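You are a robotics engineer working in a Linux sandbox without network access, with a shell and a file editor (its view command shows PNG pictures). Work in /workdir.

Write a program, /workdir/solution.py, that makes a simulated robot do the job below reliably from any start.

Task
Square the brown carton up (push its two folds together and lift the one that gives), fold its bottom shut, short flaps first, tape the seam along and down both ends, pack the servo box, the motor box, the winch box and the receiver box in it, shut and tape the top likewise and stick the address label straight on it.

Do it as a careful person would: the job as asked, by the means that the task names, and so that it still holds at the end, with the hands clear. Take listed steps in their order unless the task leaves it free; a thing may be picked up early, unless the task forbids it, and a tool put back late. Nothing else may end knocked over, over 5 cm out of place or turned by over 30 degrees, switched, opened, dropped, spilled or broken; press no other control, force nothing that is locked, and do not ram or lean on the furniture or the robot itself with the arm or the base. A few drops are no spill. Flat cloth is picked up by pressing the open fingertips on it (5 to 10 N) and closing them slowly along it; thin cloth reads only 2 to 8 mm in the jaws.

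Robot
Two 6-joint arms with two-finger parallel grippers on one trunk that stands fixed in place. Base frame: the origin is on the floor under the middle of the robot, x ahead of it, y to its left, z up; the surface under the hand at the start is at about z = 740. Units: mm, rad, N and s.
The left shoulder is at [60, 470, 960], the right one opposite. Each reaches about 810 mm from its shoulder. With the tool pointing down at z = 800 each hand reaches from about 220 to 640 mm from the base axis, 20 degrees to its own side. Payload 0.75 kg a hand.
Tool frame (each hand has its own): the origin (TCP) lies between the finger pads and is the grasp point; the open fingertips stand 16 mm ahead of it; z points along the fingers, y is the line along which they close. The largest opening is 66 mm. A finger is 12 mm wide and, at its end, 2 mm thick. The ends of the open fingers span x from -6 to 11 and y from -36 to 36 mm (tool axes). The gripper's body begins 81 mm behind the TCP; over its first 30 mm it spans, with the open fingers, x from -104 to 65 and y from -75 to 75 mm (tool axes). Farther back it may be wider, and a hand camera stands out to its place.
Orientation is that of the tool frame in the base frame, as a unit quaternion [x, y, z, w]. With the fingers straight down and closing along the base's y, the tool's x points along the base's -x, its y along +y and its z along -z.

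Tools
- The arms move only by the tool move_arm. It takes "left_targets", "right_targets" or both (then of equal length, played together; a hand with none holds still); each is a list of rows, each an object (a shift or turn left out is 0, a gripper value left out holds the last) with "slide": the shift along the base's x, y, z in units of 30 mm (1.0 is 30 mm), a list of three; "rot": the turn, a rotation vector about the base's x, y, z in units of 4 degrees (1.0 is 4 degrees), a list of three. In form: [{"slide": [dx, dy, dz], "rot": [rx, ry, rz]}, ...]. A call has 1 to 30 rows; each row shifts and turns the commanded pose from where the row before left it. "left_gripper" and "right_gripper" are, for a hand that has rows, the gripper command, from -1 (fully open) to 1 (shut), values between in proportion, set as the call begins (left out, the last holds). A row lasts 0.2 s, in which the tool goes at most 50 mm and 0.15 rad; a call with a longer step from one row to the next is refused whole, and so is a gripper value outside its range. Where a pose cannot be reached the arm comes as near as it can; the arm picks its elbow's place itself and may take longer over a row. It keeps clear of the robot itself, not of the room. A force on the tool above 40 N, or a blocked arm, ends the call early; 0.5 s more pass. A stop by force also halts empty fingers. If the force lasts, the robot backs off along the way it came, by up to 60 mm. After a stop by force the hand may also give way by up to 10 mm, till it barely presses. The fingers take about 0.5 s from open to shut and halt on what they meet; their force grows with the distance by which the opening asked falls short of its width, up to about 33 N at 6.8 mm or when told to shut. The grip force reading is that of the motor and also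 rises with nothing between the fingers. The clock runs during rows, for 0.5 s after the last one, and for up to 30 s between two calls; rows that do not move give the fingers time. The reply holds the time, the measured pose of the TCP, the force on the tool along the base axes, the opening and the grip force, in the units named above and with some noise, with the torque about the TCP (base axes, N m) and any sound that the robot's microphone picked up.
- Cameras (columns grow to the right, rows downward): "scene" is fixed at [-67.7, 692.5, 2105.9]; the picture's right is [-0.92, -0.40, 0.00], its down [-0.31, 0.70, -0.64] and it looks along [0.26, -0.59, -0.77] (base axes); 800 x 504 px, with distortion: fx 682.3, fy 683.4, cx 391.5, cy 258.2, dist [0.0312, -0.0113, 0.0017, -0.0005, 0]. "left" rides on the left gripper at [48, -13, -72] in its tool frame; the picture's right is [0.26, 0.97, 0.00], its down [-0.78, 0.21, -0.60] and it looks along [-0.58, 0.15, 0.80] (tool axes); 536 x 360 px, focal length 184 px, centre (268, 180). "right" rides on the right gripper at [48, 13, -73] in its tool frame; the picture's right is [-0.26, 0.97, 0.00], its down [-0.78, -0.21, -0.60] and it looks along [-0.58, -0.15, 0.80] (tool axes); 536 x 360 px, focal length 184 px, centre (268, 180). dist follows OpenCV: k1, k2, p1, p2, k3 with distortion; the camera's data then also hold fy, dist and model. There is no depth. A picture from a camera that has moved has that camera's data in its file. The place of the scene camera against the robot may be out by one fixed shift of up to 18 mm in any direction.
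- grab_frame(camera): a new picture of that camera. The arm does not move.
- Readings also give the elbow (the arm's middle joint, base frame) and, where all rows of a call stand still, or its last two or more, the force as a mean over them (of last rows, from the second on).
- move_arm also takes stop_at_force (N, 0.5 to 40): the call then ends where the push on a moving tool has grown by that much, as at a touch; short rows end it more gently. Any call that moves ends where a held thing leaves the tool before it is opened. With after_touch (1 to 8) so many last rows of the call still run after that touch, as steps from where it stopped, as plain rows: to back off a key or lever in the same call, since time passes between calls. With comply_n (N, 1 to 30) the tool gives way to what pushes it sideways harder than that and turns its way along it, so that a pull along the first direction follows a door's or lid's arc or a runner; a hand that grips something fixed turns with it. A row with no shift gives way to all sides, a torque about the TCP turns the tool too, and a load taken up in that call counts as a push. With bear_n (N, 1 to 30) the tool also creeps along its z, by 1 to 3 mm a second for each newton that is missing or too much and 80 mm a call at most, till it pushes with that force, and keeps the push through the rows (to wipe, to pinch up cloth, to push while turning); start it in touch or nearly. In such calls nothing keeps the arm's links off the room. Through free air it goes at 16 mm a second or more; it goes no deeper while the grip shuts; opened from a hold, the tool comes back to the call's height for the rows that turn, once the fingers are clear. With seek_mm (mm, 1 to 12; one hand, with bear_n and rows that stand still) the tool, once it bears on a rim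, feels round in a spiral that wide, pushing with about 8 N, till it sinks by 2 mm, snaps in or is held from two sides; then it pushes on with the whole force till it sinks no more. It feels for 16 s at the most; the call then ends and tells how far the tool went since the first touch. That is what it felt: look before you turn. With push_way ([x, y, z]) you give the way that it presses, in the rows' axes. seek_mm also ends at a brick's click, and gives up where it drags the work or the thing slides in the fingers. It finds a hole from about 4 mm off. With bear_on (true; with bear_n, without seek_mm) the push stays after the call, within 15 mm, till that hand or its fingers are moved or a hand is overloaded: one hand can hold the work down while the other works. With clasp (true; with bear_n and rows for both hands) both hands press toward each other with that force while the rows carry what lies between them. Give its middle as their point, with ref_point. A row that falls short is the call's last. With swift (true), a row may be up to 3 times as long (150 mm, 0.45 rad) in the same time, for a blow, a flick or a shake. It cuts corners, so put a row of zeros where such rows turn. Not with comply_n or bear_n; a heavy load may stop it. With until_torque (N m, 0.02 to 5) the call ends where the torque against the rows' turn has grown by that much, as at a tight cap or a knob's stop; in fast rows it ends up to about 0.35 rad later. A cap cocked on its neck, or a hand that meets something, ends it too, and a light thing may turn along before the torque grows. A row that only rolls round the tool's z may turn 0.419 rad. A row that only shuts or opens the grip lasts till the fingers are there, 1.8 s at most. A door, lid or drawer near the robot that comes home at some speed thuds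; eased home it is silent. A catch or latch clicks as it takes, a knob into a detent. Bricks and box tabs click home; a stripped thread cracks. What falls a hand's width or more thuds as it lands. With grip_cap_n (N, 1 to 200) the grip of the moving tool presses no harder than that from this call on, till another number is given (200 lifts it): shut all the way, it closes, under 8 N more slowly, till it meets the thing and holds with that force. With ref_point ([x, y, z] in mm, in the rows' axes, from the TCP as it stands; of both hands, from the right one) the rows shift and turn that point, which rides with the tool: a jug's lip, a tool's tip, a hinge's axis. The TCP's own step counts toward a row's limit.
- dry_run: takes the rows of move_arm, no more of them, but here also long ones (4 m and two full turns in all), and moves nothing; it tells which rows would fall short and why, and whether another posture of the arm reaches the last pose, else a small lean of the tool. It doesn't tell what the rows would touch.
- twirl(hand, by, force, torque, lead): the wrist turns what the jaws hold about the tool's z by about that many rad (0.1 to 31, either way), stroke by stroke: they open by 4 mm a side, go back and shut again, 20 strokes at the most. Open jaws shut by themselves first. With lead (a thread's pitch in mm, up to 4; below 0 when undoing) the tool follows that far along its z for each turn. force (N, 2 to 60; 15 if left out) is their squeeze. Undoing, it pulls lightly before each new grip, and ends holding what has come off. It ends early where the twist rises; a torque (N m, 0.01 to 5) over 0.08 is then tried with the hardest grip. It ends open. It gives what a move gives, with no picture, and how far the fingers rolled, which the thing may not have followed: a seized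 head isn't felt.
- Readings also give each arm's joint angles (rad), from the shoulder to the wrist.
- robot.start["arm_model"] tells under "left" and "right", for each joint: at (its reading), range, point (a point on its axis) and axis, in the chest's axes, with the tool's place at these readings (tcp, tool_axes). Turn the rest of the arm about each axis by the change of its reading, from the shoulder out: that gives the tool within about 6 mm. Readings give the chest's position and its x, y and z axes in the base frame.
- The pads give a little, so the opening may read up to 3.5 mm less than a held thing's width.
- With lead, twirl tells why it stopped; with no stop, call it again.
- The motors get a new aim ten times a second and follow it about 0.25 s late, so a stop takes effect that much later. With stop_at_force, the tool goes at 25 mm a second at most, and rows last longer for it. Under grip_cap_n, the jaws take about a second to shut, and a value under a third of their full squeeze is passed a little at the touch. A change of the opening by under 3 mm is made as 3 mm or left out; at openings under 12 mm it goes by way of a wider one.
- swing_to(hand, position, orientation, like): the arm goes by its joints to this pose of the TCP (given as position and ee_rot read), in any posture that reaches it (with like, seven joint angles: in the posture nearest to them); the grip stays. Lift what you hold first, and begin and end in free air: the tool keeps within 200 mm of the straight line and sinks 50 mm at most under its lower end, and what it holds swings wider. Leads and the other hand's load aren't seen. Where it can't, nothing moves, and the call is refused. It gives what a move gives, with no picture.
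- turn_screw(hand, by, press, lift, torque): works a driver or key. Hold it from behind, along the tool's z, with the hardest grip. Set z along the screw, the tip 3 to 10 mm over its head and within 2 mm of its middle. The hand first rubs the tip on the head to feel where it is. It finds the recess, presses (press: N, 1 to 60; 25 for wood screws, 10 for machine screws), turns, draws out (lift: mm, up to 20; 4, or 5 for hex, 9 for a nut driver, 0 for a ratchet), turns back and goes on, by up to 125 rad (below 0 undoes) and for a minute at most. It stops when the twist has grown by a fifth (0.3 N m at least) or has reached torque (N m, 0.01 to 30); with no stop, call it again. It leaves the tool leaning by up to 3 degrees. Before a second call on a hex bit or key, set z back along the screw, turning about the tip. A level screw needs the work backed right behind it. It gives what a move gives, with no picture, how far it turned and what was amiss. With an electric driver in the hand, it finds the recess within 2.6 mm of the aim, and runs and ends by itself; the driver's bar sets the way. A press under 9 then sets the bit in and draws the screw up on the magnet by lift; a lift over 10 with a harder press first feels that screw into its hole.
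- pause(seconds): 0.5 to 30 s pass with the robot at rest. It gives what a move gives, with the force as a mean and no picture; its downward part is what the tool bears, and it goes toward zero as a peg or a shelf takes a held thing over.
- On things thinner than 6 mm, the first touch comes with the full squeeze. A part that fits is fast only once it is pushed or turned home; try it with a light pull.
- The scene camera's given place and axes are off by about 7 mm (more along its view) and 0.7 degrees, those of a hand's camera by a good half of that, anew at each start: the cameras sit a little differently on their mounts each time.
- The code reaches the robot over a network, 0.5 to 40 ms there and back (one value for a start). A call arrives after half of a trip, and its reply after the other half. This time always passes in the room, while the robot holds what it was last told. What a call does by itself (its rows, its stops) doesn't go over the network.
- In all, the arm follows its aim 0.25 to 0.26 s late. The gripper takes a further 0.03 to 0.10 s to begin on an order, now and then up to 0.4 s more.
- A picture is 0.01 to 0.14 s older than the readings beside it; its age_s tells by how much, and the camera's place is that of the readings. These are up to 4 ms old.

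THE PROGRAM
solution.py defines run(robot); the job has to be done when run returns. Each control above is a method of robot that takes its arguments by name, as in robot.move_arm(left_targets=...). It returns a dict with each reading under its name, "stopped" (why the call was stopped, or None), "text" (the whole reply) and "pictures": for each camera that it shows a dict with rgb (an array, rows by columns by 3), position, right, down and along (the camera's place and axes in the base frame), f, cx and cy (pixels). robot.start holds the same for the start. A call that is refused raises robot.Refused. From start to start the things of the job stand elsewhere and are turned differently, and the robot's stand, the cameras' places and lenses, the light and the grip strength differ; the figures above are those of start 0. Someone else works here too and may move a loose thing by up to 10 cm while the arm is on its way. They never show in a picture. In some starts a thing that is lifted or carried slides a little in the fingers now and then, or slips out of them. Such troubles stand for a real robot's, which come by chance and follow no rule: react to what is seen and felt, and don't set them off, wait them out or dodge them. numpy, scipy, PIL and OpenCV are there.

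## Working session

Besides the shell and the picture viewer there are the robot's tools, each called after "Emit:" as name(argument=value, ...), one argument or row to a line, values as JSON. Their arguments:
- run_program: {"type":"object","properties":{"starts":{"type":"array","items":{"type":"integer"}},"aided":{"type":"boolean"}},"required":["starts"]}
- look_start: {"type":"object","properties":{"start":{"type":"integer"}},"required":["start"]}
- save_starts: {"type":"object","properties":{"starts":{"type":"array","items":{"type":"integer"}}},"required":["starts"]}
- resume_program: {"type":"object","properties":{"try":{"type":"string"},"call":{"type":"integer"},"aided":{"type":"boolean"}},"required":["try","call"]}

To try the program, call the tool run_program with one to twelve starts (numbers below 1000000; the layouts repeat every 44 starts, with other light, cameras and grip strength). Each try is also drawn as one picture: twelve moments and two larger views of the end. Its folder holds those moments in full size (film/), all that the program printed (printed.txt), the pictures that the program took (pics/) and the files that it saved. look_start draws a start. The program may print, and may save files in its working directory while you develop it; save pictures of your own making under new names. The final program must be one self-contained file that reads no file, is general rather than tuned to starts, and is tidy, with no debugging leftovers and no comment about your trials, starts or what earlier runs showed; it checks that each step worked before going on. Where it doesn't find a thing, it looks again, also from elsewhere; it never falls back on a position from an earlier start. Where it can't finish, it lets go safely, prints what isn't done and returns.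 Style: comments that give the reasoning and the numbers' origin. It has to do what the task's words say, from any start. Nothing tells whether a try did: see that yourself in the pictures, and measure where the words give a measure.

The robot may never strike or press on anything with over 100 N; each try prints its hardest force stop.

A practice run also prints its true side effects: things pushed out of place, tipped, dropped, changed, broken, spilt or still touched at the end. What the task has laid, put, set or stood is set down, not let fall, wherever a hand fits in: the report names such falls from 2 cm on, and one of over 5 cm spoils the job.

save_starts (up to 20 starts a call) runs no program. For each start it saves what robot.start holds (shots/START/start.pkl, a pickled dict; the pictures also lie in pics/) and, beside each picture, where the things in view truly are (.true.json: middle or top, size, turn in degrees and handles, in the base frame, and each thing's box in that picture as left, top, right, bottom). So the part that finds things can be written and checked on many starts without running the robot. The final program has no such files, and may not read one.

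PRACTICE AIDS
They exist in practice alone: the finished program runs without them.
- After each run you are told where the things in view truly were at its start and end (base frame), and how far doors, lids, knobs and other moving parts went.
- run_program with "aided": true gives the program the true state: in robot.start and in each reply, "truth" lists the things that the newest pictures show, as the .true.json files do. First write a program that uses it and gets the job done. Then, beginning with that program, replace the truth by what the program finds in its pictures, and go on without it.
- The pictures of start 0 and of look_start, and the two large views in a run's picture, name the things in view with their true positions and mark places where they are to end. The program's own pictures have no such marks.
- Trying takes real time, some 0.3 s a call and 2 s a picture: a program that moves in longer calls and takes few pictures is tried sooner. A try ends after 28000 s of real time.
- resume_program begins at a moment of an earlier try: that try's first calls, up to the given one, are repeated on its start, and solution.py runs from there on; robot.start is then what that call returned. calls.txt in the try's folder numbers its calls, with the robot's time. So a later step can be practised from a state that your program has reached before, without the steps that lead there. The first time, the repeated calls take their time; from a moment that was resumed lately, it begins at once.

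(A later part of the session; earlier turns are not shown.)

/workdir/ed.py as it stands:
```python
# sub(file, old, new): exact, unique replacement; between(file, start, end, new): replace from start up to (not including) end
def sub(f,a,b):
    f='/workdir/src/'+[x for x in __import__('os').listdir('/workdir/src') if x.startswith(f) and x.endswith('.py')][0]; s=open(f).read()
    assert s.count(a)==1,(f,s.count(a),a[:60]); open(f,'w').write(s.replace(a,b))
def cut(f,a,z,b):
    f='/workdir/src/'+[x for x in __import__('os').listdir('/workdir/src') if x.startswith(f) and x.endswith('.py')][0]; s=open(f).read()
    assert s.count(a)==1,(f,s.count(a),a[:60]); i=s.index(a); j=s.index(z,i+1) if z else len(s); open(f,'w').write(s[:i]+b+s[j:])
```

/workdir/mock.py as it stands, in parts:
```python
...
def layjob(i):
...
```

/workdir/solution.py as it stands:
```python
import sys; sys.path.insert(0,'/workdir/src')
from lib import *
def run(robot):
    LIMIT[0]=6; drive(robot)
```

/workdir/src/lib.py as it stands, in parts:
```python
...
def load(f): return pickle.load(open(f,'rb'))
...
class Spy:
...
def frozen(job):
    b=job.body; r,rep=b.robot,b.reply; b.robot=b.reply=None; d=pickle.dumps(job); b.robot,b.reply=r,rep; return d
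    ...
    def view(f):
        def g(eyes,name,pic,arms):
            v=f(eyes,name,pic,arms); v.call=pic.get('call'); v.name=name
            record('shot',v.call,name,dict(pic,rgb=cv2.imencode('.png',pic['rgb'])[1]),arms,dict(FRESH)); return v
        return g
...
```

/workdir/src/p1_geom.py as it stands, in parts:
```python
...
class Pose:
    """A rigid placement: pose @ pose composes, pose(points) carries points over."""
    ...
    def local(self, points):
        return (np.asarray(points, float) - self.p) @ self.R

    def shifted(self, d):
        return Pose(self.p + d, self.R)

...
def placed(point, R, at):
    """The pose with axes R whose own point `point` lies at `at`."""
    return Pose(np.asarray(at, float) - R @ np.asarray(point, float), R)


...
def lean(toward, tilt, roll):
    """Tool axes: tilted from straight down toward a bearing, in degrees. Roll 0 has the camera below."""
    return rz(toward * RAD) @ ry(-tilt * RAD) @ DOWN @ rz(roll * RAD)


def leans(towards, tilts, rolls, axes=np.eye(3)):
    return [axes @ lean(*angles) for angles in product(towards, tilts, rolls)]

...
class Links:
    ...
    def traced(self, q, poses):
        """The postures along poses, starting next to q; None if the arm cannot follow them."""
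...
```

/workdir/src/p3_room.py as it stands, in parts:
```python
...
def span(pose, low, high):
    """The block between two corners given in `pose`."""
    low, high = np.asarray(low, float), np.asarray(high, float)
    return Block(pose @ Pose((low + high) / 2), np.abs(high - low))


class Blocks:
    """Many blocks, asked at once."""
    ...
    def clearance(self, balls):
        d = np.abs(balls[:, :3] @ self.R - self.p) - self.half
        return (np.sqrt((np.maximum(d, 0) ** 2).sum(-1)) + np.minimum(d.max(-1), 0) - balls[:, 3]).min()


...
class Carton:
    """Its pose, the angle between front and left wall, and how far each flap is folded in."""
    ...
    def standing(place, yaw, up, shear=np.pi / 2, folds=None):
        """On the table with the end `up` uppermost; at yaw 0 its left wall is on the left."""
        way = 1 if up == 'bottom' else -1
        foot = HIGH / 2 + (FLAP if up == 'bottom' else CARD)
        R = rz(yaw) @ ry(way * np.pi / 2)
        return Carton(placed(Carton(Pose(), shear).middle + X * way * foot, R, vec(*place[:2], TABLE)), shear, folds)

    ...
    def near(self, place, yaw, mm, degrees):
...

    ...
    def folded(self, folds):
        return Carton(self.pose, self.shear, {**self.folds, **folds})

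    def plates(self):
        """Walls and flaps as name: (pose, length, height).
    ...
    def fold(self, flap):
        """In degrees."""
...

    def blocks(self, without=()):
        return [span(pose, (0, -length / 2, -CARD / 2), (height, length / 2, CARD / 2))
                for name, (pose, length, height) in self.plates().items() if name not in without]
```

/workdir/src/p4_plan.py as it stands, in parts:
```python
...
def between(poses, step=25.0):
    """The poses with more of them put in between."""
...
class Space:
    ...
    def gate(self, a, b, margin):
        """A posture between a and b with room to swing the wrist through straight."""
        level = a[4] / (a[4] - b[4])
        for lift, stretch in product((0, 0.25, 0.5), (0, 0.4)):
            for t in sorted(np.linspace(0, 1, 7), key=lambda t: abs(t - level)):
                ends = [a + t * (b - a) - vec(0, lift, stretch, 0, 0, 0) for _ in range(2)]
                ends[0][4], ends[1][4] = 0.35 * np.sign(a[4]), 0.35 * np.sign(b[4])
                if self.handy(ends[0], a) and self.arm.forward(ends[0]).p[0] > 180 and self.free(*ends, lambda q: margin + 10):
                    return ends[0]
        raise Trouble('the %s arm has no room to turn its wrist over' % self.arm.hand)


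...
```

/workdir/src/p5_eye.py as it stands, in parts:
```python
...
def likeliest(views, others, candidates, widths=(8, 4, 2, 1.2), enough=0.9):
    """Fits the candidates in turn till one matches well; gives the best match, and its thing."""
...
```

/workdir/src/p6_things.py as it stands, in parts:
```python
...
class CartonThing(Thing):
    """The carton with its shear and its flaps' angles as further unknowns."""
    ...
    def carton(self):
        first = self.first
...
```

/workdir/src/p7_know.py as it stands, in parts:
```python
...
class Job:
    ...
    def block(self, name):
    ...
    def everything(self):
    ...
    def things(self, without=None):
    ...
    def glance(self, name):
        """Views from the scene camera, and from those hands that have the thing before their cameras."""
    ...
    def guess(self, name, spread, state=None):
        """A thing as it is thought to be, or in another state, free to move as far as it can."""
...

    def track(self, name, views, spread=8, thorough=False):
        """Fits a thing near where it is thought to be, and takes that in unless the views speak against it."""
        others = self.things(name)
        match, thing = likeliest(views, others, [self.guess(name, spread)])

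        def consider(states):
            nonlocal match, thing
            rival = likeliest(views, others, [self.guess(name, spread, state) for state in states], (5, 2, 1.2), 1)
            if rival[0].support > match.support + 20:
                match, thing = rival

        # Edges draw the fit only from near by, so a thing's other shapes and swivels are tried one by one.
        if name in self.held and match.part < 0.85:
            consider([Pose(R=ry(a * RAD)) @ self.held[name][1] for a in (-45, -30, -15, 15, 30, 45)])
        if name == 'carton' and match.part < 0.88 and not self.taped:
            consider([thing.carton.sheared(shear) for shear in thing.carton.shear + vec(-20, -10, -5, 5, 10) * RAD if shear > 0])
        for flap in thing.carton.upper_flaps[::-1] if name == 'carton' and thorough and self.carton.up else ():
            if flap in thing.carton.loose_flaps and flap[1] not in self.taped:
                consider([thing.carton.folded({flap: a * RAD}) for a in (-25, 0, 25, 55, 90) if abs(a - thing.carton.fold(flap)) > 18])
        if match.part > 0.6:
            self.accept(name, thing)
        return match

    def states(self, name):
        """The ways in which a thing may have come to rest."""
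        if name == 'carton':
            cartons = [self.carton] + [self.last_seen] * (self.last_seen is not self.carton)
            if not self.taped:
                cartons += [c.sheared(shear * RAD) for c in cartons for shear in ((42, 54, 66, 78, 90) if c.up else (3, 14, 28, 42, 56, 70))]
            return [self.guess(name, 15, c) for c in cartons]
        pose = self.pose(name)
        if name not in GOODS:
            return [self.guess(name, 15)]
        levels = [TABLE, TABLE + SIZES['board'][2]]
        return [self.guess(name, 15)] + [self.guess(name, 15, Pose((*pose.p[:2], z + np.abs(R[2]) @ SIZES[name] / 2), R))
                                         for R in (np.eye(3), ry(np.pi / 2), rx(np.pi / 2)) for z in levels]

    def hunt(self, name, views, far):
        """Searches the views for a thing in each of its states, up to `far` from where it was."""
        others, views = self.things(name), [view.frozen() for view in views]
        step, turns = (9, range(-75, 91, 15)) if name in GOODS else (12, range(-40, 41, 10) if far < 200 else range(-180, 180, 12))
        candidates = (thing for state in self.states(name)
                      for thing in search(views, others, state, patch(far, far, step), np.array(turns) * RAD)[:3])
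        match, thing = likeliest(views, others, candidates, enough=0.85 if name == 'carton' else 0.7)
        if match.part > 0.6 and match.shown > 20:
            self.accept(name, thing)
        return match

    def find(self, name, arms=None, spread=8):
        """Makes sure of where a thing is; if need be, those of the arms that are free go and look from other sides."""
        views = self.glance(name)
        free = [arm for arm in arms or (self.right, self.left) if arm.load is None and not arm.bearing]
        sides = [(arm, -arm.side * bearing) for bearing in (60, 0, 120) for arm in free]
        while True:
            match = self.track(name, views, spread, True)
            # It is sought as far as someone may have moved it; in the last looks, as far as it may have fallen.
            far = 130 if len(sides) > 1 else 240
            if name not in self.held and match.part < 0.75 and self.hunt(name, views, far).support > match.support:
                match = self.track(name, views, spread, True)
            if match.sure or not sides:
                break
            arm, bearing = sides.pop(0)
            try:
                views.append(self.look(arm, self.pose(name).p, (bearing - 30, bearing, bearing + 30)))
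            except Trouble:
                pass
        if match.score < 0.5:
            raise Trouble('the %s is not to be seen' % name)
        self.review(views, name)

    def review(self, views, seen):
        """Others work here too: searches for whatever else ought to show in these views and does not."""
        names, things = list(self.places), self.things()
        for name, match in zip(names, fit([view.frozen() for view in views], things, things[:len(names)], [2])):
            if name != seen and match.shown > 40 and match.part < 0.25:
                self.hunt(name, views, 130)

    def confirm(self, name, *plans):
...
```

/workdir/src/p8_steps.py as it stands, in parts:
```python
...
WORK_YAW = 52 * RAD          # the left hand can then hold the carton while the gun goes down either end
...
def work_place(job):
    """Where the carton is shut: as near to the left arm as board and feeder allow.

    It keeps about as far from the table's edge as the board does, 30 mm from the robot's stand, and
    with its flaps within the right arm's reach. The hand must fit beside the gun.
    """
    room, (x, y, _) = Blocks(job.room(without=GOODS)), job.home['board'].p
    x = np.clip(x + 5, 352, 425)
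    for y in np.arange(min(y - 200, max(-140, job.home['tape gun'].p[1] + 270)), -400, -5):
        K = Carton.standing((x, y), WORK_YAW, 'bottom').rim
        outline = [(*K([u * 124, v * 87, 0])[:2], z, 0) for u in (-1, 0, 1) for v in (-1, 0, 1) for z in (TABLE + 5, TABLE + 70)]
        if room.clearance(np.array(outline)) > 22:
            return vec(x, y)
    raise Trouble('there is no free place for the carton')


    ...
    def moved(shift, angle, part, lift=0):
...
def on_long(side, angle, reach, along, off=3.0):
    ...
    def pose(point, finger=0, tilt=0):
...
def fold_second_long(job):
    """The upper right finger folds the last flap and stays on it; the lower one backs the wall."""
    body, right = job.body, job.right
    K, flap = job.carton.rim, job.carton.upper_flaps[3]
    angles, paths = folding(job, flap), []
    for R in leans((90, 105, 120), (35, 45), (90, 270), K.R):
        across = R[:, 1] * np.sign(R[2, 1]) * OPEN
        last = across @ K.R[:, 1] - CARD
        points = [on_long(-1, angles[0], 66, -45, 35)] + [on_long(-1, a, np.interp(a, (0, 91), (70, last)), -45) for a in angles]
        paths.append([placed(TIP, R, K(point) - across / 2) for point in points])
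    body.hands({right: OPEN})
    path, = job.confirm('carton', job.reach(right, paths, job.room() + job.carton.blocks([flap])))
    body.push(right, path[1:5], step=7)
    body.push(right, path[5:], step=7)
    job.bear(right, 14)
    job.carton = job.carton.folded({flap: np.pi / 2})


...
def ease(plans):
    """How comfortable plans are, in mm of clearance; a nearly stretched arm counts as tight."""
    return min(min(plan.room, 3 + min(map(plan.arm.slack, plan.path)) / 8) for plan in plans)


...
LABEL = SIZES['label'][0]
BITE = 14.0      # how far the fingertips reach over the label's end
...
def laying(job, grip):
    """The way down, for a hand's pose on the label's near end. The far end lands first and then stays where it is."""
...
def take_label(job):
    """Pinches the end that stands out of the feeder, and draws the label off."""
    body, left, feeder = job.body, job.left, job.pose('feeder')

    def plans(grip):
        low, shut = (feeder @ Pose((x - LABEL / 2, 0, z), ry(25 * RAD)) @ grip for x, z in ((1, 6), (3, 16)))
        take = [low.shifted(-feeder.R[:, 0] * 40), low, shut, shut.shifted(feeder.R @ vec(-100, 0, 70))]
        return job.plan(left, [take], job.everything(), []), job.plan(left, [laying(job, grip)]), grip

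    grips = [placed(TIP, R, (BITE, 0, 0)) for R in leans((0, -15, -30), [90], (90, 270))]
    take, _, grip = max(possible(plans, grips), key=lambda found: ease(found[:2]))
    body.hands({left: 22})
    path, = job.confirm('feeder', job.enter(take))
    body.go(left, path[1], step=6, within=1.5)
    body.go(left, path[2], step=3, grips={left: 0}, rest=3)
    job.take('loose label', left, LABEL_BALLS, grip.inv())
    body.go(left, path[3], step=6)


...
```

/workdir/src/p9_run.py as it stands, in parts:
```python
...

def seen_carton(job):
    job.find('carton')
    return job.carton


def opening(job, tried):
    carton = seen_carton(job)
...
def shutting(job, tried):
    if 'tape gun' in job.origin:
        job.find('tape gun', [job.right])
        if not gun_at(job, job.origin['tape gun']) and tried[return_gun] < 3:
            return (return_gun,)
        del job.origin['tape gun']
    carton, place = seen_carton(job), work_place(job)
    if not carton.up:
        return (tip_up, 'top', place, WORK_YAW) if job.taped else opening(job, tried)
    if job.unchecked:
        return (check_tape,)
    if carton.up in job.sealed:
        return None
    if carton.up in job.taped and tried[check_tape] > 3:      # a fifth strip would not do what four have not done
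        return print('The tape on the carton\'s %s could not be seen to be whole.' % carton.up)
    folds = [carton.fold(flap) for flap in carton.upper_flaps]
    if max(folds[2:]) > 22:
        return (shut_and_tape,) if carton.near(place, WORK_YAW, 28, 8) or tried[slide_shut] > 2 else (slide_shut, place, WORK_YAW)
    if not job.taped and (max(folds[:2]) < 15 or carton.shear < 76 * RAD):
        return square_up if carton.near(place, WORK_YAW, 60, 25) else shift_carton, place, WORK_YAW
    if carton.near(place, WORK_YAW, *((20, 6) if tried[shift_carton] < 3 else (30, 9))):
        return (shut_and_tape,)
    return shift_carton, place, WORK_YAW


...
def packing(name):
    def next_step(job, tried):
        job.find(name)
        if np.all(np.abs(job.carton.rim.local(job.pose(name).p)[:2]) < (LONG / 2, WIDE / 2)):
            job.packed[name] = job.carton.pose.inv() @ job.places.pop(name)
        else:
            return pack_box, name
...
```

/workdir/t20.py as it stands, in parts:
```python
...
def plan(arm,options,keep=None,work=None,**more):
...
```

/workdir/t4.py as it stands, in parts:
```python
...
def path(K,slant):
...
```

```bash
cd /workdir; cat mk.sh mock.py; python - <<'EOF'
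import json,glob
for s in range(20):
    f=glob.glob(f'/workdir/shots/{s}/**/*scene*.true.json',recursive=True)
    if not f: continue
    T=json.load(open(f[0])); T=T if isinstance(T,list) else T.get('things',T)
    d={t['name']:t for t in T}
    print(s,*[f"{n.split()[-1]}{[round(v) for v in d[n]['centre'][:2]]}" for n in ('brown carton','goods board','address label','red tape gun') if n in d])
EOF
```

```text
# mk.sh first,last starts... : the mock on two cores, only what is odd
st=$1; shift; f(){ ST=$st python mock.py "$@" 2>&1 | awk '/^[0-9]+ t[0-9]+ /{step=$3; next} /^ *[0-9]+ (track|hunt)|^Once|^The label|room 0 .*q5 -|room [5-9] .*slack ([2-9][0-9]|1[0-9][0-9]|[2-9][0-9][0-9])|arms 1[01] apart/{next} {gsub(/  +/," "); sub(/!![0-9]+ [a-z_]+:/,"!!"); l=(/DONE|FAILED/ ? $0 : "   " step ":" $0); if(l!=p) print l; p=l}'; }
h=$(($#/2)); f "${@:1:h}" > /tmp/a & f "${@:h+1}" > /tmp/b; wait; cat /tmp/a /tmp/b | cut -c1-130
# kinematic dry run of the whole job: perfect tracking, no physics, no pictures
import sys,json,os; sys.path.insert(0,'/workdir/src'); import lib; from lib import *
class Mock:
    class Refused(Exception): pass
    def __init__(s):
        s.q={h:PARKED[h].copy() for h in SIDE}; s.L={h:Links(h) for h in SIDE}; FRICTION[:]=0; WEIGHTS[:]=0; s.w={'left':66.,'right':66.}; s.t=0; s.n=0; s.start=s.reply()
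    def reply(s):
        r={'time_s':s.t,'stopped':None,'text':''}
        for h in SIDE: r[h+'_joint angles']=np.insert(s.q[h],2,0); r[h+'_gripper_width']=s.w[h]
        return r
    def swing_to(s,hand,like,**k):
        s.n+=1; s.t+=1.5; s.q[hand]=np.delete(like,2); return s.reply()
    def move_arm(s,**k):
        s.n+=1
        for h,L in s.L.items():
            P=L.forward(s.q[h]); bad=0
            for row in k.get(h+'_targets') or []:
                P=Pose(P.p+30*np.array(row.get('slide',[0,0,0])),turn(4*RAD*np.array(row.get('rot',[0,0,0]),float))@P.R); s.q[h]=L.follow(P,s.q[h])
                if (joint_room(s.q[h])<0 or L.slack(P)<0) and not bad: bad=1; log('  MOCK: out of reach',h,P.p,s.q[h].round(2))
            if h+'_gripper' in k:
                w=(1-k[h+'_gripper'])*33; st=[f.name for f in traceback.extract_stack()]
                s.w[h]=2.2 if 'pinch_flaps' in st or ('tip_up' in st or 'draw_square' in st) and w==0 else 21 if 'take_gun' in st and w==0 else w+6 if 'carry_box' in st else w
        d=apart(*[a.balls(s.q[a.hand]) for a in s.job.body.arms])
        if d<12: log('  MOCK: arms',round(d),'apart at',s.n)
        s.t+=.5+.2*max(len(k.get(h+'_targets') or []) for h in SIDE)
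        return s.reply()
def truth(i):
    T={}
    for c in ['scene','left','right']:
        for t in json.load(open(f'/workdir/shots/{i}/pics/000_{c}.true.json'))['things']: T[t['name']]=t
    return T
def layjob(i):
    rng=np.random.default_rng(i); job=Job(Mock()); job.body.robot.job=job; T=truth(i) if i<20 else {}
    cx,cy=np.subtract(T['address label']['centre'][:2],(124,230)) if T else (rng.uniform(395,506),rng.uniform(-234,-32))
    u=lambda a,b=None:np.r_[rng.uniform(-a,a,2),0]; yaw=lambda a:rz(rng.uniform(-a,a)*RAD)
    B=Pose(vec(cx-61,cy+245,744.5)+u(8),yaw(4)); P={'board':B,'feeder':Pose((cx+124,cy+230,815),yaw(3)),'tape gun':Pose(vec(cx+40,cy-415,769)+u(40)*(1.5,.3,0),rz(10*RAD)@yaw(16))}
    for n,(x,y) in zip(GOODS,((-47,50),(-47,-50),(47,50),(47,-50))): P[n]=B@Pose((x,y,4.5+SIZES[n][2]/2),yaw(6))
    for n in P:
        if TNAME.get(n,n) in T: P[n]=tpose(T[TNAME.get(n,n)])
    C=tpose(T['brown carton'],740) if 'brown carton' in T else Pose(vec(cx,cy,740)+u(30),yaw(9))
    job.carton=job.last_seen=Carton(C,3*RAD); job.places=P; job.home=dict(P); job.set_walls(); job.eyes=Eyes(job.body); return job
Job.find=lambda *a:None; Job.see=lambda *a:None; Job.track=lambda *a:Match(99,1,1,99); Job.glance=lambda *a:[]; Eyes.shoot=lambda *a:(0,0,0); Eyes.view=lambda *a:None
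def play(i,first=0,last=99):
    job=layjob(i); t0=time.time()
    try:
        for what,nxt in STAGES[first:last]: pursue(job,nxt)
        free_hands(job); log(i,'DONE',job.body.robot.n,'calls',round(job.body.robot.t),'s; cpu',round(time.time()-t0))
    except Trouble as e: log(i,'FAILED',what,e)
if __name__=='__main__':
    tr=Job.track; instrument(); Job.track=tr; Eyes.view=lambda *a:None; lib.frozen=lambda j:0
    import lib as _l; _l.tape_shows=lambda j,v:np.ones(1,bool)*(j.body.robot.n%2>-1)
    lo,hi=map(int,os.environ.get('ST','0,99').split(','))
    for i in sys.argv[1:]: play(int(i),lo,hi)
0 carton[350, -270] board[339, -6] label[529, -4]
1 carton[395, -148] board[331, 104] label[519, 82]
2 carton[435, -172] board[390, 113] label[576, 95]
3 carton[362, -75] board[335, 198] label[520, 198]
4 carton[363, -127] board[334, 156] label[523, 144]
5 carton[395, -198] board[340, 57] label[519, 32]
6 carton[437, -89] board[427, 214] label[619, 182]
7 carton[442, -161] board[431, 106] label[630, 86]
8 carton[459, -171] board[426, 116] label[619, 82]
9 board[390, 107] label[569, 82]
10 carton[374, -205] board[339, 61] label[528, 45]
11 carton[462, -116] board[433, 166] label[630, 165]
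12 carton[417, -164] board[383, 110] label[569, 82]
13 carton[481, -128] board[437, 153] label[619, 132]
14 carton[419, -85] board[373, 211] label[572, 185]
15 carton[408, -183] board[374, 108] label[574, 102]
16 carton[395, -48] board[329, 197] label[519, 182]
17 carton[465, -215] board[434, 59] label[619, 32]
18 carton[495, -148] label[619, 82] gun[515, -553]
19 carton[448, -236] label[619, 32] gun[529, -590]
```

```bash
cd /workdir; python - <<'EOF'
from ed import *
sub('p8',"""        points = [on_long(-1, angles[0], 66, -45, 35)] + [on_long(-1, a, np.interp(a, (0, 91), (70, last)), -45) for a in angles]
""","""        # The lower finger passes the crease 12 mm off, or it would land on it, and only then comes in to the wall.
        reaches = np.interp(angles, (0, 45, 75, 91), (70, last + 4, last - 9, last))
        points = [on_long(-1, angles[0], reaches[0] - 4, -45, 35)] + [on_long(-1, a, r, -45) for a, r in zip(angles, reaches)]
""")
sub('p4',"""        for lift, stretch in product((0, 0.25, 0.5), (0, 0.4)):
            for t in sorted(np.linspace(0, 1, 7), key=lambda t: abs(t - level)):
                ends = [a + t * (b - a) - vec(0, lift, stretch, 0, 0, 0) for _ in range(2)]
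""","""        for aside, lift, stretch in product((0, 0.35, 0.8), (0, 0.25, 0.5, 0.8), (0, 0.4)):
            for t in sorted(np.linspace(0, 1, 7), key=lambda t: abs(t - level)):
                ends = [a + t * (b - a) - vec(aside, lift, stretch, 0, 0, 0) for _ in range(2)]
""")
EOF
time bash mk.sh 1,10 0 1 3 4 5 10 16 6; sed -i 's/x = np.clip(x + 5, 352, 425)/x = np.clip(x + 5, 372, 425)/' src/p8_steps.py; echo ======; bash mk.sh 1,10 0 1 3 4 5 10 16 2
```

```text
   crack_carton: left room 4 (-65, 24, 0) slack 23 q5 0.8
   fold_first_long: left room 3 (-41, 100, 180) slack 76 q5 1.2
   stick_label: MOCK: out of reach left [ 320.9 -185.4 877.5] [ 1.2 0.8 1.2 -1.3 -0.1 -3.1]
   stick_label: MOCK: out of reach left [ 315.1 -180.8 892.5] [ 1.2 0.8 1.3 -1.3 -0.1 -3.1]
0 DONE 361 calls 869 s; cpu 13
   fold_first_long: left room 3 (-41, 100, 180) slack 183 q5 1.4
   run_tape: MOCK: arms 6 apart at 310
1 DONE 373 calls 869 s; cpu 14
   run_tape: MOCK: arms 6 apart at 117
   fold_first_long: left room 3 (-41, 100, 180) slack 207 q5 1.5
   run_tape: MOCK: arms 6 apart at 339
3 DONE 401 calls 916 s; cpu 19
   run_tape: MOCK: arms 6 apart at 118
   fold_first_long: left room 3 (-41, 100, 180) slack 207 q5 1.5
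   run_tape: MOCK: arms 6 apart at 315
4 DONE 377 calls 888 s; cpu 15
   run_tape: MOCK: arms 9 apart at 121
   fold_first_long: left room 3 (-41, 100, 180) slack 137 q5 1.4
5 DONE 362 calls 862 s; cpu 13
   run_tape: MOCK: arms 6 apart at 119
   fold_first_long: left room 3 (-41, 100, 180) slack 145 q5 1.4
10 DONE 361 calls 841 s; cpu 12
   run_tape: MOCK: arms 6 apart at 118
   fold_first_long: left room 3 (-41, 100, 180) slack 207 q5 1.5
   run_tape: MOCK: arms 6 apart at 343
16 DONE 406 calls 933 s; cpu 19
   run_tape: MOCK: arms 9 apart at 117
   run_tape: MOCK: arms 9 apart at 341
6 DONE 407 calls 934 s; cpu 17
======
   crack_carton: left room 4 (-65, 24, 0) slack 23 q5 0.8
   crease_short: left room 6 (-63, 55, -90) slack 18 q5 0.4
   fold_shorts: left room 6 (-63, 55, -90) slack 18 q5 0.6
   run_tape: right room -3 (44, 99, 41) slack 145 q5 -1.4
   run_tape: !! Trouble('the right hand has no room for its next step') line [565]
   run_tape: right room -3 (44, 99, 41) slack 145 q5 -1.4
0 DONE 393 calls 943 s; cpu 14
   run_tape: MOCK: arms 6 apart at 121
   run_tape: right room -12 (44, 99, 41) slack 167 q5 -1.3
   run_tape: !! Trouble('the right hand has no room for its next step') line [565]
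   run_tape: right room -12 (44, 99, 41) slack 167 q5 -1.3
   run_tape: !! Trouble('the right hand has no room for its next step') line [565]
   run_tape: right room -12 (44, 99, 41) slack 167 q5 -1.3
   run_tape: !! Trouble('the right hand has no room for its next step') line [565]
   run_tape: right room -12 (44, 99, 41) slack 167 q5 -1.3
   run_tape: !! Trouble('the right hand has no room for its next step') line [565]
   run_tape: right room -12 (44, 99, 41) slack 167 q5 -1.3
   run_tape: !! Trouble('the right hand has no room for its next step') line [565]
   run_tape: right room -12 (44, 99, 41) slack 167 q5 -1.3
   run_tape: !! Trouble('the right hand has no room for its next step') line [565]
   run_tape: right room -12 (44, 99, 41) slack 167 q5 -1.3
   run_tape: !! Trouble('the right hand has no room for its next step') line [565]
   run_tape: right room -12 (44, 99, 41) slack 167 q5 -1.3
   run_tape: MOCK: arms 9 apart at 499
1 DONE 562 calls 1363 s; cpu 17
   run_tape: MOCK: arms 6 apart at 117
   run_tape: right room -11 (44, 99, 41) slack 168 q5 -1.3
   run_tape: !! Trouble('the right hand has no room for its next step') line [565]
   run_tape: right room -11 (44, 99, 41) slack 168 q5 -1.3
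   run_tape: !! Trouble('the right hand has no room for its next step') line [565]
   run_tape: right room -11 (44, 99, 41) slack 168 q5 -1.3
   run_tape: !! Trouble('the right hand has no room for its next step') line [565]
   run_tape: right room -11 (44, 99, 41) slack 168 q5 -1.3
   run_tape: !! Trouble('the right hand has no room for its next step') line [565]
   run_tape: right room -11 (44, 99, 41) slack 168 q5 -1.3
   run_tape: !! Trouble('the right hand has no room for its next step') line [565]
   run_tape: right room -11 (44, 99, 41) slack 168 q5 -1.3
   run_tape: !! Trouble('the right hand has no room for its next step') line [565]
   run_tape: right room -11 (44, 99, 41) slack 168 q5 -1.3
3 DONE 548 calls 1314 s; cpu 25
   run_tape: MOCK: arms 6 apart at 118
   run_tape: right room -9 (44, 99, 41) slack 168 q5 -1.3
   run_tape: !! Trouble('the right hand has no room for its next step') line [565]
   run_tape: right room -9 (44, 99, 41) slack 168 q5 -1.3
   run_tape: !! Trouble('the right hand has no room for its next step') line [565]
   run_tape: right room -9 (44, 99, 41) slack 168 q5 -1.3
   run_tape: !! Trouble('the right hand has no room for its next step') line [565]
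   run_tape: right room -9 (44, 99, 41) slack 168 q5 -1.3
   run_tape: !! Trouble('the right hand has no room for its next step') line [565]
   run_tape: right room -9 (44, 99, 41) slack 168 q5 -1.3
4 DONE 476 calls 1160 s; cpu 18
   run_tape: MOCK: arms 9 apart at 121
   run_tape: right room -12 (44, 99, 41) slack 161 q5 -1.4
   run_tape: !! Trouble('the right hand has no room for its next step') line [565]
   run_tape: right room -12 (44, 99, 41) slack 161 q5 -1.4
   run_tape: !! Trouble('the right hand has no room for its next step') line [565]
   run_tape: right room -12 (44, 99, 41) slack 161 q5 -1.4
   run_tape: !! Trouble('the right hand has no room for its next step') line [565]
   run_tape: right room -12 (44, 99, 41) slack 161 q5 -1.4
   run_tape: !! Trouble('the right hand has no room for its next step') line [565]
   run_tape: right room -12 (44, 99, 41) slack 161 q5 -1.4
   run_tape: !! Trouble('the right hand has no room for its next step') line [565]
   run_tape: right room -12 (44, 99, 41) slack 161 q5 -1.4
   run_tape: !! Trouble('the right hand has no room for its next step') line [565]
   run_tape: right room -12 (44, 99, 41) slack 161 q5 -1.4
   run_tape: !! Trouble('the right hand has no room for its next step') line [565]
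   run_tape: right room -12 (44, 99, 41) slack 161 q5 -1.4
   run_tape: MOCK: arms 6 apart at 471
5 DONE 537 calls 1350 s; cpu 19
   run_tape: MOCK: arms 9 apart at 118
   run_tape: right room -4 (44, 99, 41) slack 161 q5 -1.4
   run_tape: !! Trouble('the right hand has no room for its next step') line [565]
   run_tape: right room -4 (44, 99, 41) slack 161 q5 -1.4
   run_tape: MOCK: arms 6 apart at 320
10 DONE 387 calls 916 s; cpu 12
   run_tape: MOCK: arms 6 apart at 118
   run_tape: right room -12 (44, 99, 41) slack 168 q5 -1.3
   run_tape: !! Trouble('the right hand has no room for its next step') line [565]
   run_tape: right room -12 (44, 99, 41) slack 168 q5 -1.3
   run_tape: !! Trouble('the right hand has no room for its next step') line [565]
   run_tape: right room -12 (44, 99, 41) slack 168 q5 -1.3
   run_tape: !! Trouble('the right hand has no room for its next step') line [565]
   run_tape: right room -12 (44, 99, 41) slack 168 q5 -1.3
   run_tape: !! Trouble('the right hand has no room for its next step') line [565]
   run_tape: right room -12 (44, 99, 41) slack 168 q5 -1.3
   run_tape: !! Trouble('the right hand has no room for its next step') line [565]
   run_tape: right room -12 (44, 99, 41) slack 168 q5 -1.3
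   run_tape: !! Trouble('the right hand has no room for its next step') line [565]
   run_tape: right room -12 (44, 99, 41) slack 168 q5 -1.3
   run_tape: !! Trouble('the right hand has no room for its next step') line [565]
   run_tape: right room -12 (44, 99, 41) slack 168 q5 -1.3
16 DONE 579 calls 1416 s; cpu 24
   run_tape: MOCK: arms 9 apart at 120
   run_tape: MOCK: arms 9 apart at 319
2 DONE 381 calls 891 s; cpu 14
real	1m2.660s
user	2m2.219s
sys	0m0.208s
```

```bash
cd /workdir; sed -i 's/x = np.clip(x + 5, 372, 425)/x = np.clip(x + 5, 352, 425)/' src/p8_steps.py; cat > t21.py <<'EOF'
import sys; sys.argv=sys.argv[:1]; from mock import *
for i in (0,5,1,16,2,14,17,7,6):
    job=layjob(i); left=job.left; feeder=job.pose('feeder')
    job.carton=Carton.standing(work_place(job),WORK_YAW,'top'); job.carton=job.carton.folded({f:np.pi/2 for f in CartonThing.FLAPS})
    for n in GOODS: del job.places[n]
    s=f'{i} {I(work_place(job))}'
    for b in (45,30,15,0,-15,-30,-45):
        best=[]
        for roll in (90,270):
            grip=placed(TIP,lean(b,90,roll),(BITE,0,0))
            low, shut = (feeder @ Pose((x - LABEL / 2, 0, z), ry(25 * RAD)) @ grip for x, z in ((1, 6), (3, 16)))
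            take = [low.shifted(-feeder.R[:, 0] * 40), low, shut, shut.shifted(feeder.R @ vec(-100, 0, 70))]
            try:
                P=job.plan(left, [take], job.everything(), []), job.plan(left, [laying(job, grip)])
                best.append((ease(P),[min(abs(q[4]) for q in left.traced(p.posture,between(p.path))) for p in P]))
            except Trouble: pass
        s+=f' | {b}: '+('%.0f %.1f %.1f'%(max(best)[0],*max(best)[1]) if best else '-')
    print(s)
EOF
python t21.py
```

```text
0 [352,-276] | 45: - | 30: - | 15: - | 0: - | -15: 5 0.7 0.3 | -30: 6 0.6 0.1 | -45: 5 0.6 0.4
5 [352,-213] | 45: - | 30: - | 15: 4 1.2 0.9 | 0: 9 0.9 0.6 | -15: 12 0.7 0.2 | -30: 13 0.6 0.2 | -45: 12 0.7 0.5
1 [352,-165] | 45: - | 30: 5 1.5 1.2 | 15: 10 1.2 0.9 | 0: 15 0.9 0.5 | -15: 15 0.7 0.1 | -30: 15 0.7 0.2 | -45: 15 0.8 0.6
16 [352,-140] | 45: - | 30: 8 1.3 1.2 | 15: 13 1.1 0.8 | 0: 15 0.9 0.5 | -15: 15 0.8 0.1 | -30: 15 0.8 0.2 | -45: 15 0.9 0.6
2 [395,-160] | 45: - | 30: - | 15: 9 1.2 0.8 | 0: 13 0.9 0.4 | -15: 15 0.7 0.1 | -30: 15 0.6 0.3 | -45: 14 0.7 0.6
14 [378,-140] | 45: - | 30: 7 1.2 1.1 | 15: 12 1.0 0.8 | 0: 15 0.8 0.5 | -15: 15 0.7 0.1 | -30: 15 0.7 0.3 | -45: 15 0.9 0.6
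17 [425,-206] | 45: - | 30: - | 15: - | 0: 7 0.8 0.5 | -15: 9 0.5 0.1 | -30: 9 0.4 0.3 | -45: 7 0.5 0.6
7 [425,-165] | 45: - | 30: - | 15: 7 1.0 0.8 | 0: 11 0.7 0.4 | -15: - | -30: 13 0.5 0.3 | -45: 11 0.6 0.6
6 [425,-140] | 45: - | 30: 5 1.2 1.1 | 15: 10 0.9 0.7 | 0: 14 0.7 0.4 | -15: - | -30: 15 0.6 0.3 | -45: 13 0.8 0.7
```

```bash
cd /workdir; cp -r src old/src_103; python - <<'EOF'
from ed import *
sub('p3',"""    def blocks(self, without=()):
        return [span(pose, (0, -length / 2, -CARD / 2), (height, length / 2, CARD / 2))
                for name, (pose, length, height) in self.plates().items() if name not in without]
""","""    def blocks(self, without=(), only=None):
        return [span(pose, (0, -length / 2, -CARD / 2), (height, length / 2, CARD / 2))
                for name, (pose, length, height) in self.plates().items() if name not in without and only in (None, name)]

    def encloses(self, point):
        return bool(self.up) and np.all(np.abs(self.rim.local(point)[:2]) < (LONG / 2, WIDE / 2))
""")
sub('p7',"""        def consider(states):
            nonlocal match, thing
            rival = likeliest(views, others, [self.guess(name, spread, state) for state in states], (5, 2, 1.2), 1)
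            if rival[0].support > match.support + 20:
                match, thing = rival
""","""        def worth(match, thing):
            return match.support - (45 * self.odd_flaps(thing.carton) if name == 'carton' and thorough else 0)

        def consider(states):
            nonlocal match, thing
            rivals = [likeliest(views, others, [self.guess(name, spread, state)], (5, 2, 1.2)) for state in states]
            rival = max(rivals, key=lambda found: worth(*found))
            if worth(*rival) > worth(match, thing) + 20:
                match, thing = rival
""")
sub('p7',"""    def track(self, name, views, spread=8, thorough=False):
""","""    def odd_flaps(self, carton):
        \"\"\"How many loose flaps would be where a hand is, or stay right down with nothing on them.\"\"\"
        if self.unchecked or carton.up in self.taped:
            return 0
        balls = np.vstack([arm.balls() for arm in self.body.arms])
        gaps = {flap: Blocks(carton.blocks(only=flap)).clearance(balls) for flap in carton.loose_flaps}
        return sum(gap < -8 or gap > 15 and carton.fold(flap) > 65 for flap, gap in gaps.items())

    def track(self, name, views, spread=8, thorough=False):
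""")
cut('p7',"""        levels = [TABLE, TABLE + SIZES['board'][2]]""","""    def hunt(self""","""        ground = self.ground(pose.p)
        return [self.guess(name, 15)] + [self.guess(name, 15, Pose((*pose.p[:2], ground + np.abs(R[2]) @ SIZES[name] / 2), R))
                                         for R in (np.eye(3), ry(np.pi / 2), rx(np.pi / 2))]

    def ground(self, point):
        \"\"\"The height at which a box would lie here: on the carton's floor, on the board or on the table.\"\"\"
        board = self.block('board')
        if self.carton.encloses(point):
            return TABLE + 2 * CARD
        return TABLE + 2 * board.half[2] * np.all(np.abs(board.pose.local(point)[:2]) < board.half[:2])

""")
sub('p7',"""        candidates = (thing for state in self.states(name)
""","""        candidates = (thing.moved(Pose(Z * (self.ground(thing.pose.p) - self.ground(state.pose.p)) * (name in GOODS)))
                      for state in self.states(name)
""")
sub('p7',"""        views = self.glance(name)
        free =""","""        views, before = self.glance(name), self.pose(name).p
        free =""")
sub('p7',"""            if match.sure or not sides:
                break
""","""            # From one side alone, a flap or a thing that has moved may be anywhere along the line of sight.
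            plain = name != 'carton' and np.linalg.norm(self.pose(name).p - before) < 10
            if match.sure and (plain or len(views) > 1) or not sides:
                break
""")
sub('p7',"""        names, things = list(self.places), self.things()
        for name, match in zip(names, fit([view.frozen() for view in views], things, things[:len(names)], [2])):
            if name != seen and match.shown > 40 and match.part < 0.25:
""","""        names, things = list(self.places), self.things()
        settled = [seen] + ['feeder'] * ('label' in self.packed or 'loose label' in self.held)      # it is known by its label
        for name, match in zip(names, fit([view.frozen() for view in views], things, things[:len(names)], [2])):
            if name not in settled and match.shown > 40 and match.part < 0.25:
""")
sub('p9',"""        if np.all(np.abs(job.carton.rim.local(job.pose(name).p)[:2]) < (LONG / 2, WIDE / 2)):
""","""        if job.carton.encloses(job.pose(name).p):
""")
sub('p9',"""    seen_carton(job)
    if 'loose label' in job.held:
        return (stick_label,)
    if 'label' not in job.packed:
        job.find('feeder')
""","""    carton, place = seen_carton(job), work_place(job)
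    if 'loose label' in job.held:
        return (stick_label,)
    if 'label' not in job.packed:
        if not carton.near(place, WORK_YAW, *((15, 6) if tried[take_label] else (35, 14))) and tried[slide_shut] < 3:
            return slide_shut, place, WORK_YAW
        job.find('feeder')
""")
sub('p8',"""    \"\"\"How comfortable plans are, in mm of clearance; a nearly stretched arm counts as tight.\"\"\"
    return min(min(plan.room, 3 + min(map(plan.arm.slack, plan.path)) / 8) for plan in plans)
""","""    \"\"\"How comfortable plans are, in mm of clearance; a nearly stretched arm or wrist counts as tight.\"\"\"
    return min(min(plan.room, 3 + min(map(plan.arm.slack, plan.path)) / 8, 30 * abs(plan.posture[4])) for plan in plans)
""")
sub('p8',"leans((0, -15, -30), [90], (90, 270))]","leans((0, 12, -45, -36), [90], (90, 270))]")
EOF
cat > t22.py <<'EOF'
# replay thorough tracks of the carton in runs: old estimate, new estimate, truth
import sys; sys.path.insert(0,'src'); from lib import *
for run in sys.argv[1:]:
    R=Rec(run); seen=Counter(); n=bad=0
    for r in R.seen:
        k=seen[r[1]]; seen[r[1]]+=1
        if r[0]=='track' and r[2]=='carton' and len(r[4])>1 and r[4][1]:
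            job,name,views=R.at(r[1],k)
            if not job.carton.up or job.carton.up in job.taped: continue
            m=job.track(name,views,*r[4]); s=state(job,name); n+=1
            up=job.carton.up[0]
            e=[(f,v) for f,v in re.findall(r'([fb]'+up+r')=(-?\d+)',s)]
            if e: bad+=1; print(run,r[1],''.join(v.name[0] for v in views),'%.0f%%'%(m.part*100),s)
    print(run,n,'tracks',bad,'bad')
EOF
sed -i '2s/$/; import re/' t22.py; (python t22.py 103/2 103/16 > /tmp/a &  python t22.py 103/6 103/19 > /tmp/b; wait; cat /tmp/a /tmp/b)
```

```text
103/2 23 tracks 0 bad
103/16 657 s 64% t[342,-128,794] y52 W89 ft59 lt81 rt83 | err[-2,6,2] y1 W1 ft=-3 lt=53 rt=60
103/16 716 s 73% t[345,-138,794] y54 W89 ft51 lt81 rt83 | err[-5,3,2] y-1 W1 ft=-3 lt=54 rt=61
103/16 18 tracks 2 bad
103/6 211 s 55% b[418,-136,876] y51 W89 fb-4 lb84 bb64 rb85 | err[15,-45,-1] y-20 W-1 fb=24 bb=31
103/6 252 s 27% b[425,-141,876] y52 W89 fb21 lb84 bb66 rb85 | err[27,-33,-1] y-20 W-1 bb=31
103/6 32 tracks 2 bad
103/19 18 tracks 0 bad
```

```bash
cd /workdir; cat dev.sh build.sh; bash mk.sh 9,10 0 6 2>&1 | head -20; bash mk.sh 1,10 0 6; ./dev.sh 7
```

```text
#!/bin/bash
cat > /workdir/solution.py <<F
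import sys; sys.path.insert(0,'/workdir/src')
from lib import *
def run(robot):
    LIMIT[0]=${1:-5}; drive(robot)
F
#!/bin/bash
# concatenates the parts into one self-contained file
cd /workdir; out=${1:-solution.py}
cat src/head.txt src/p[0-9]*.py > $out
python -c "import ast,sys; ast.parse(open('$out').read())" && wc -l $out
   slide_shut: !! Trouble('the left arm has no posture for its next step') line [688]
   take_label: !! Trouble('the left arm has no posture for its next step') line [894, 891]
0 FAILED stick the label on one of its steps fails again and again
   stick_label: left room 3 (-24, 59, 97) slack 68 q5 0.7
6 DONE 39 calls 86 s; cpu 1
   crack_carton: left room 4 (-65, 24, 0) slack 23 q5 0.8
   fold_first_long: left room 3 (-41, 100, 180) slack 76 q5 1.2
   stick_label: MOCK: out of reach left [ 321.8 -188.6 877.7] [ 1.1 0.9 1.2 1.8 0.2 -3.1]
   stick_label: MOCK: out of reach left [ 313. -181.6 893.1] [ 1.1 0.8 1.3 1.8 0.2 -3.1]
   press_on: MOCK: out of reach left [ 291. -32.1 1006.4] [ 1.1 0.2 1.9 1.7 0.3 -3.1]
0 DONE 361 calls 865 s; cpu 13
   run_tape: MOCK: arms 9 apart at 117
   run_tape: MOCK: arms 9 apart at 341
6 DONE 407 calls 936 s; cpu 17
```

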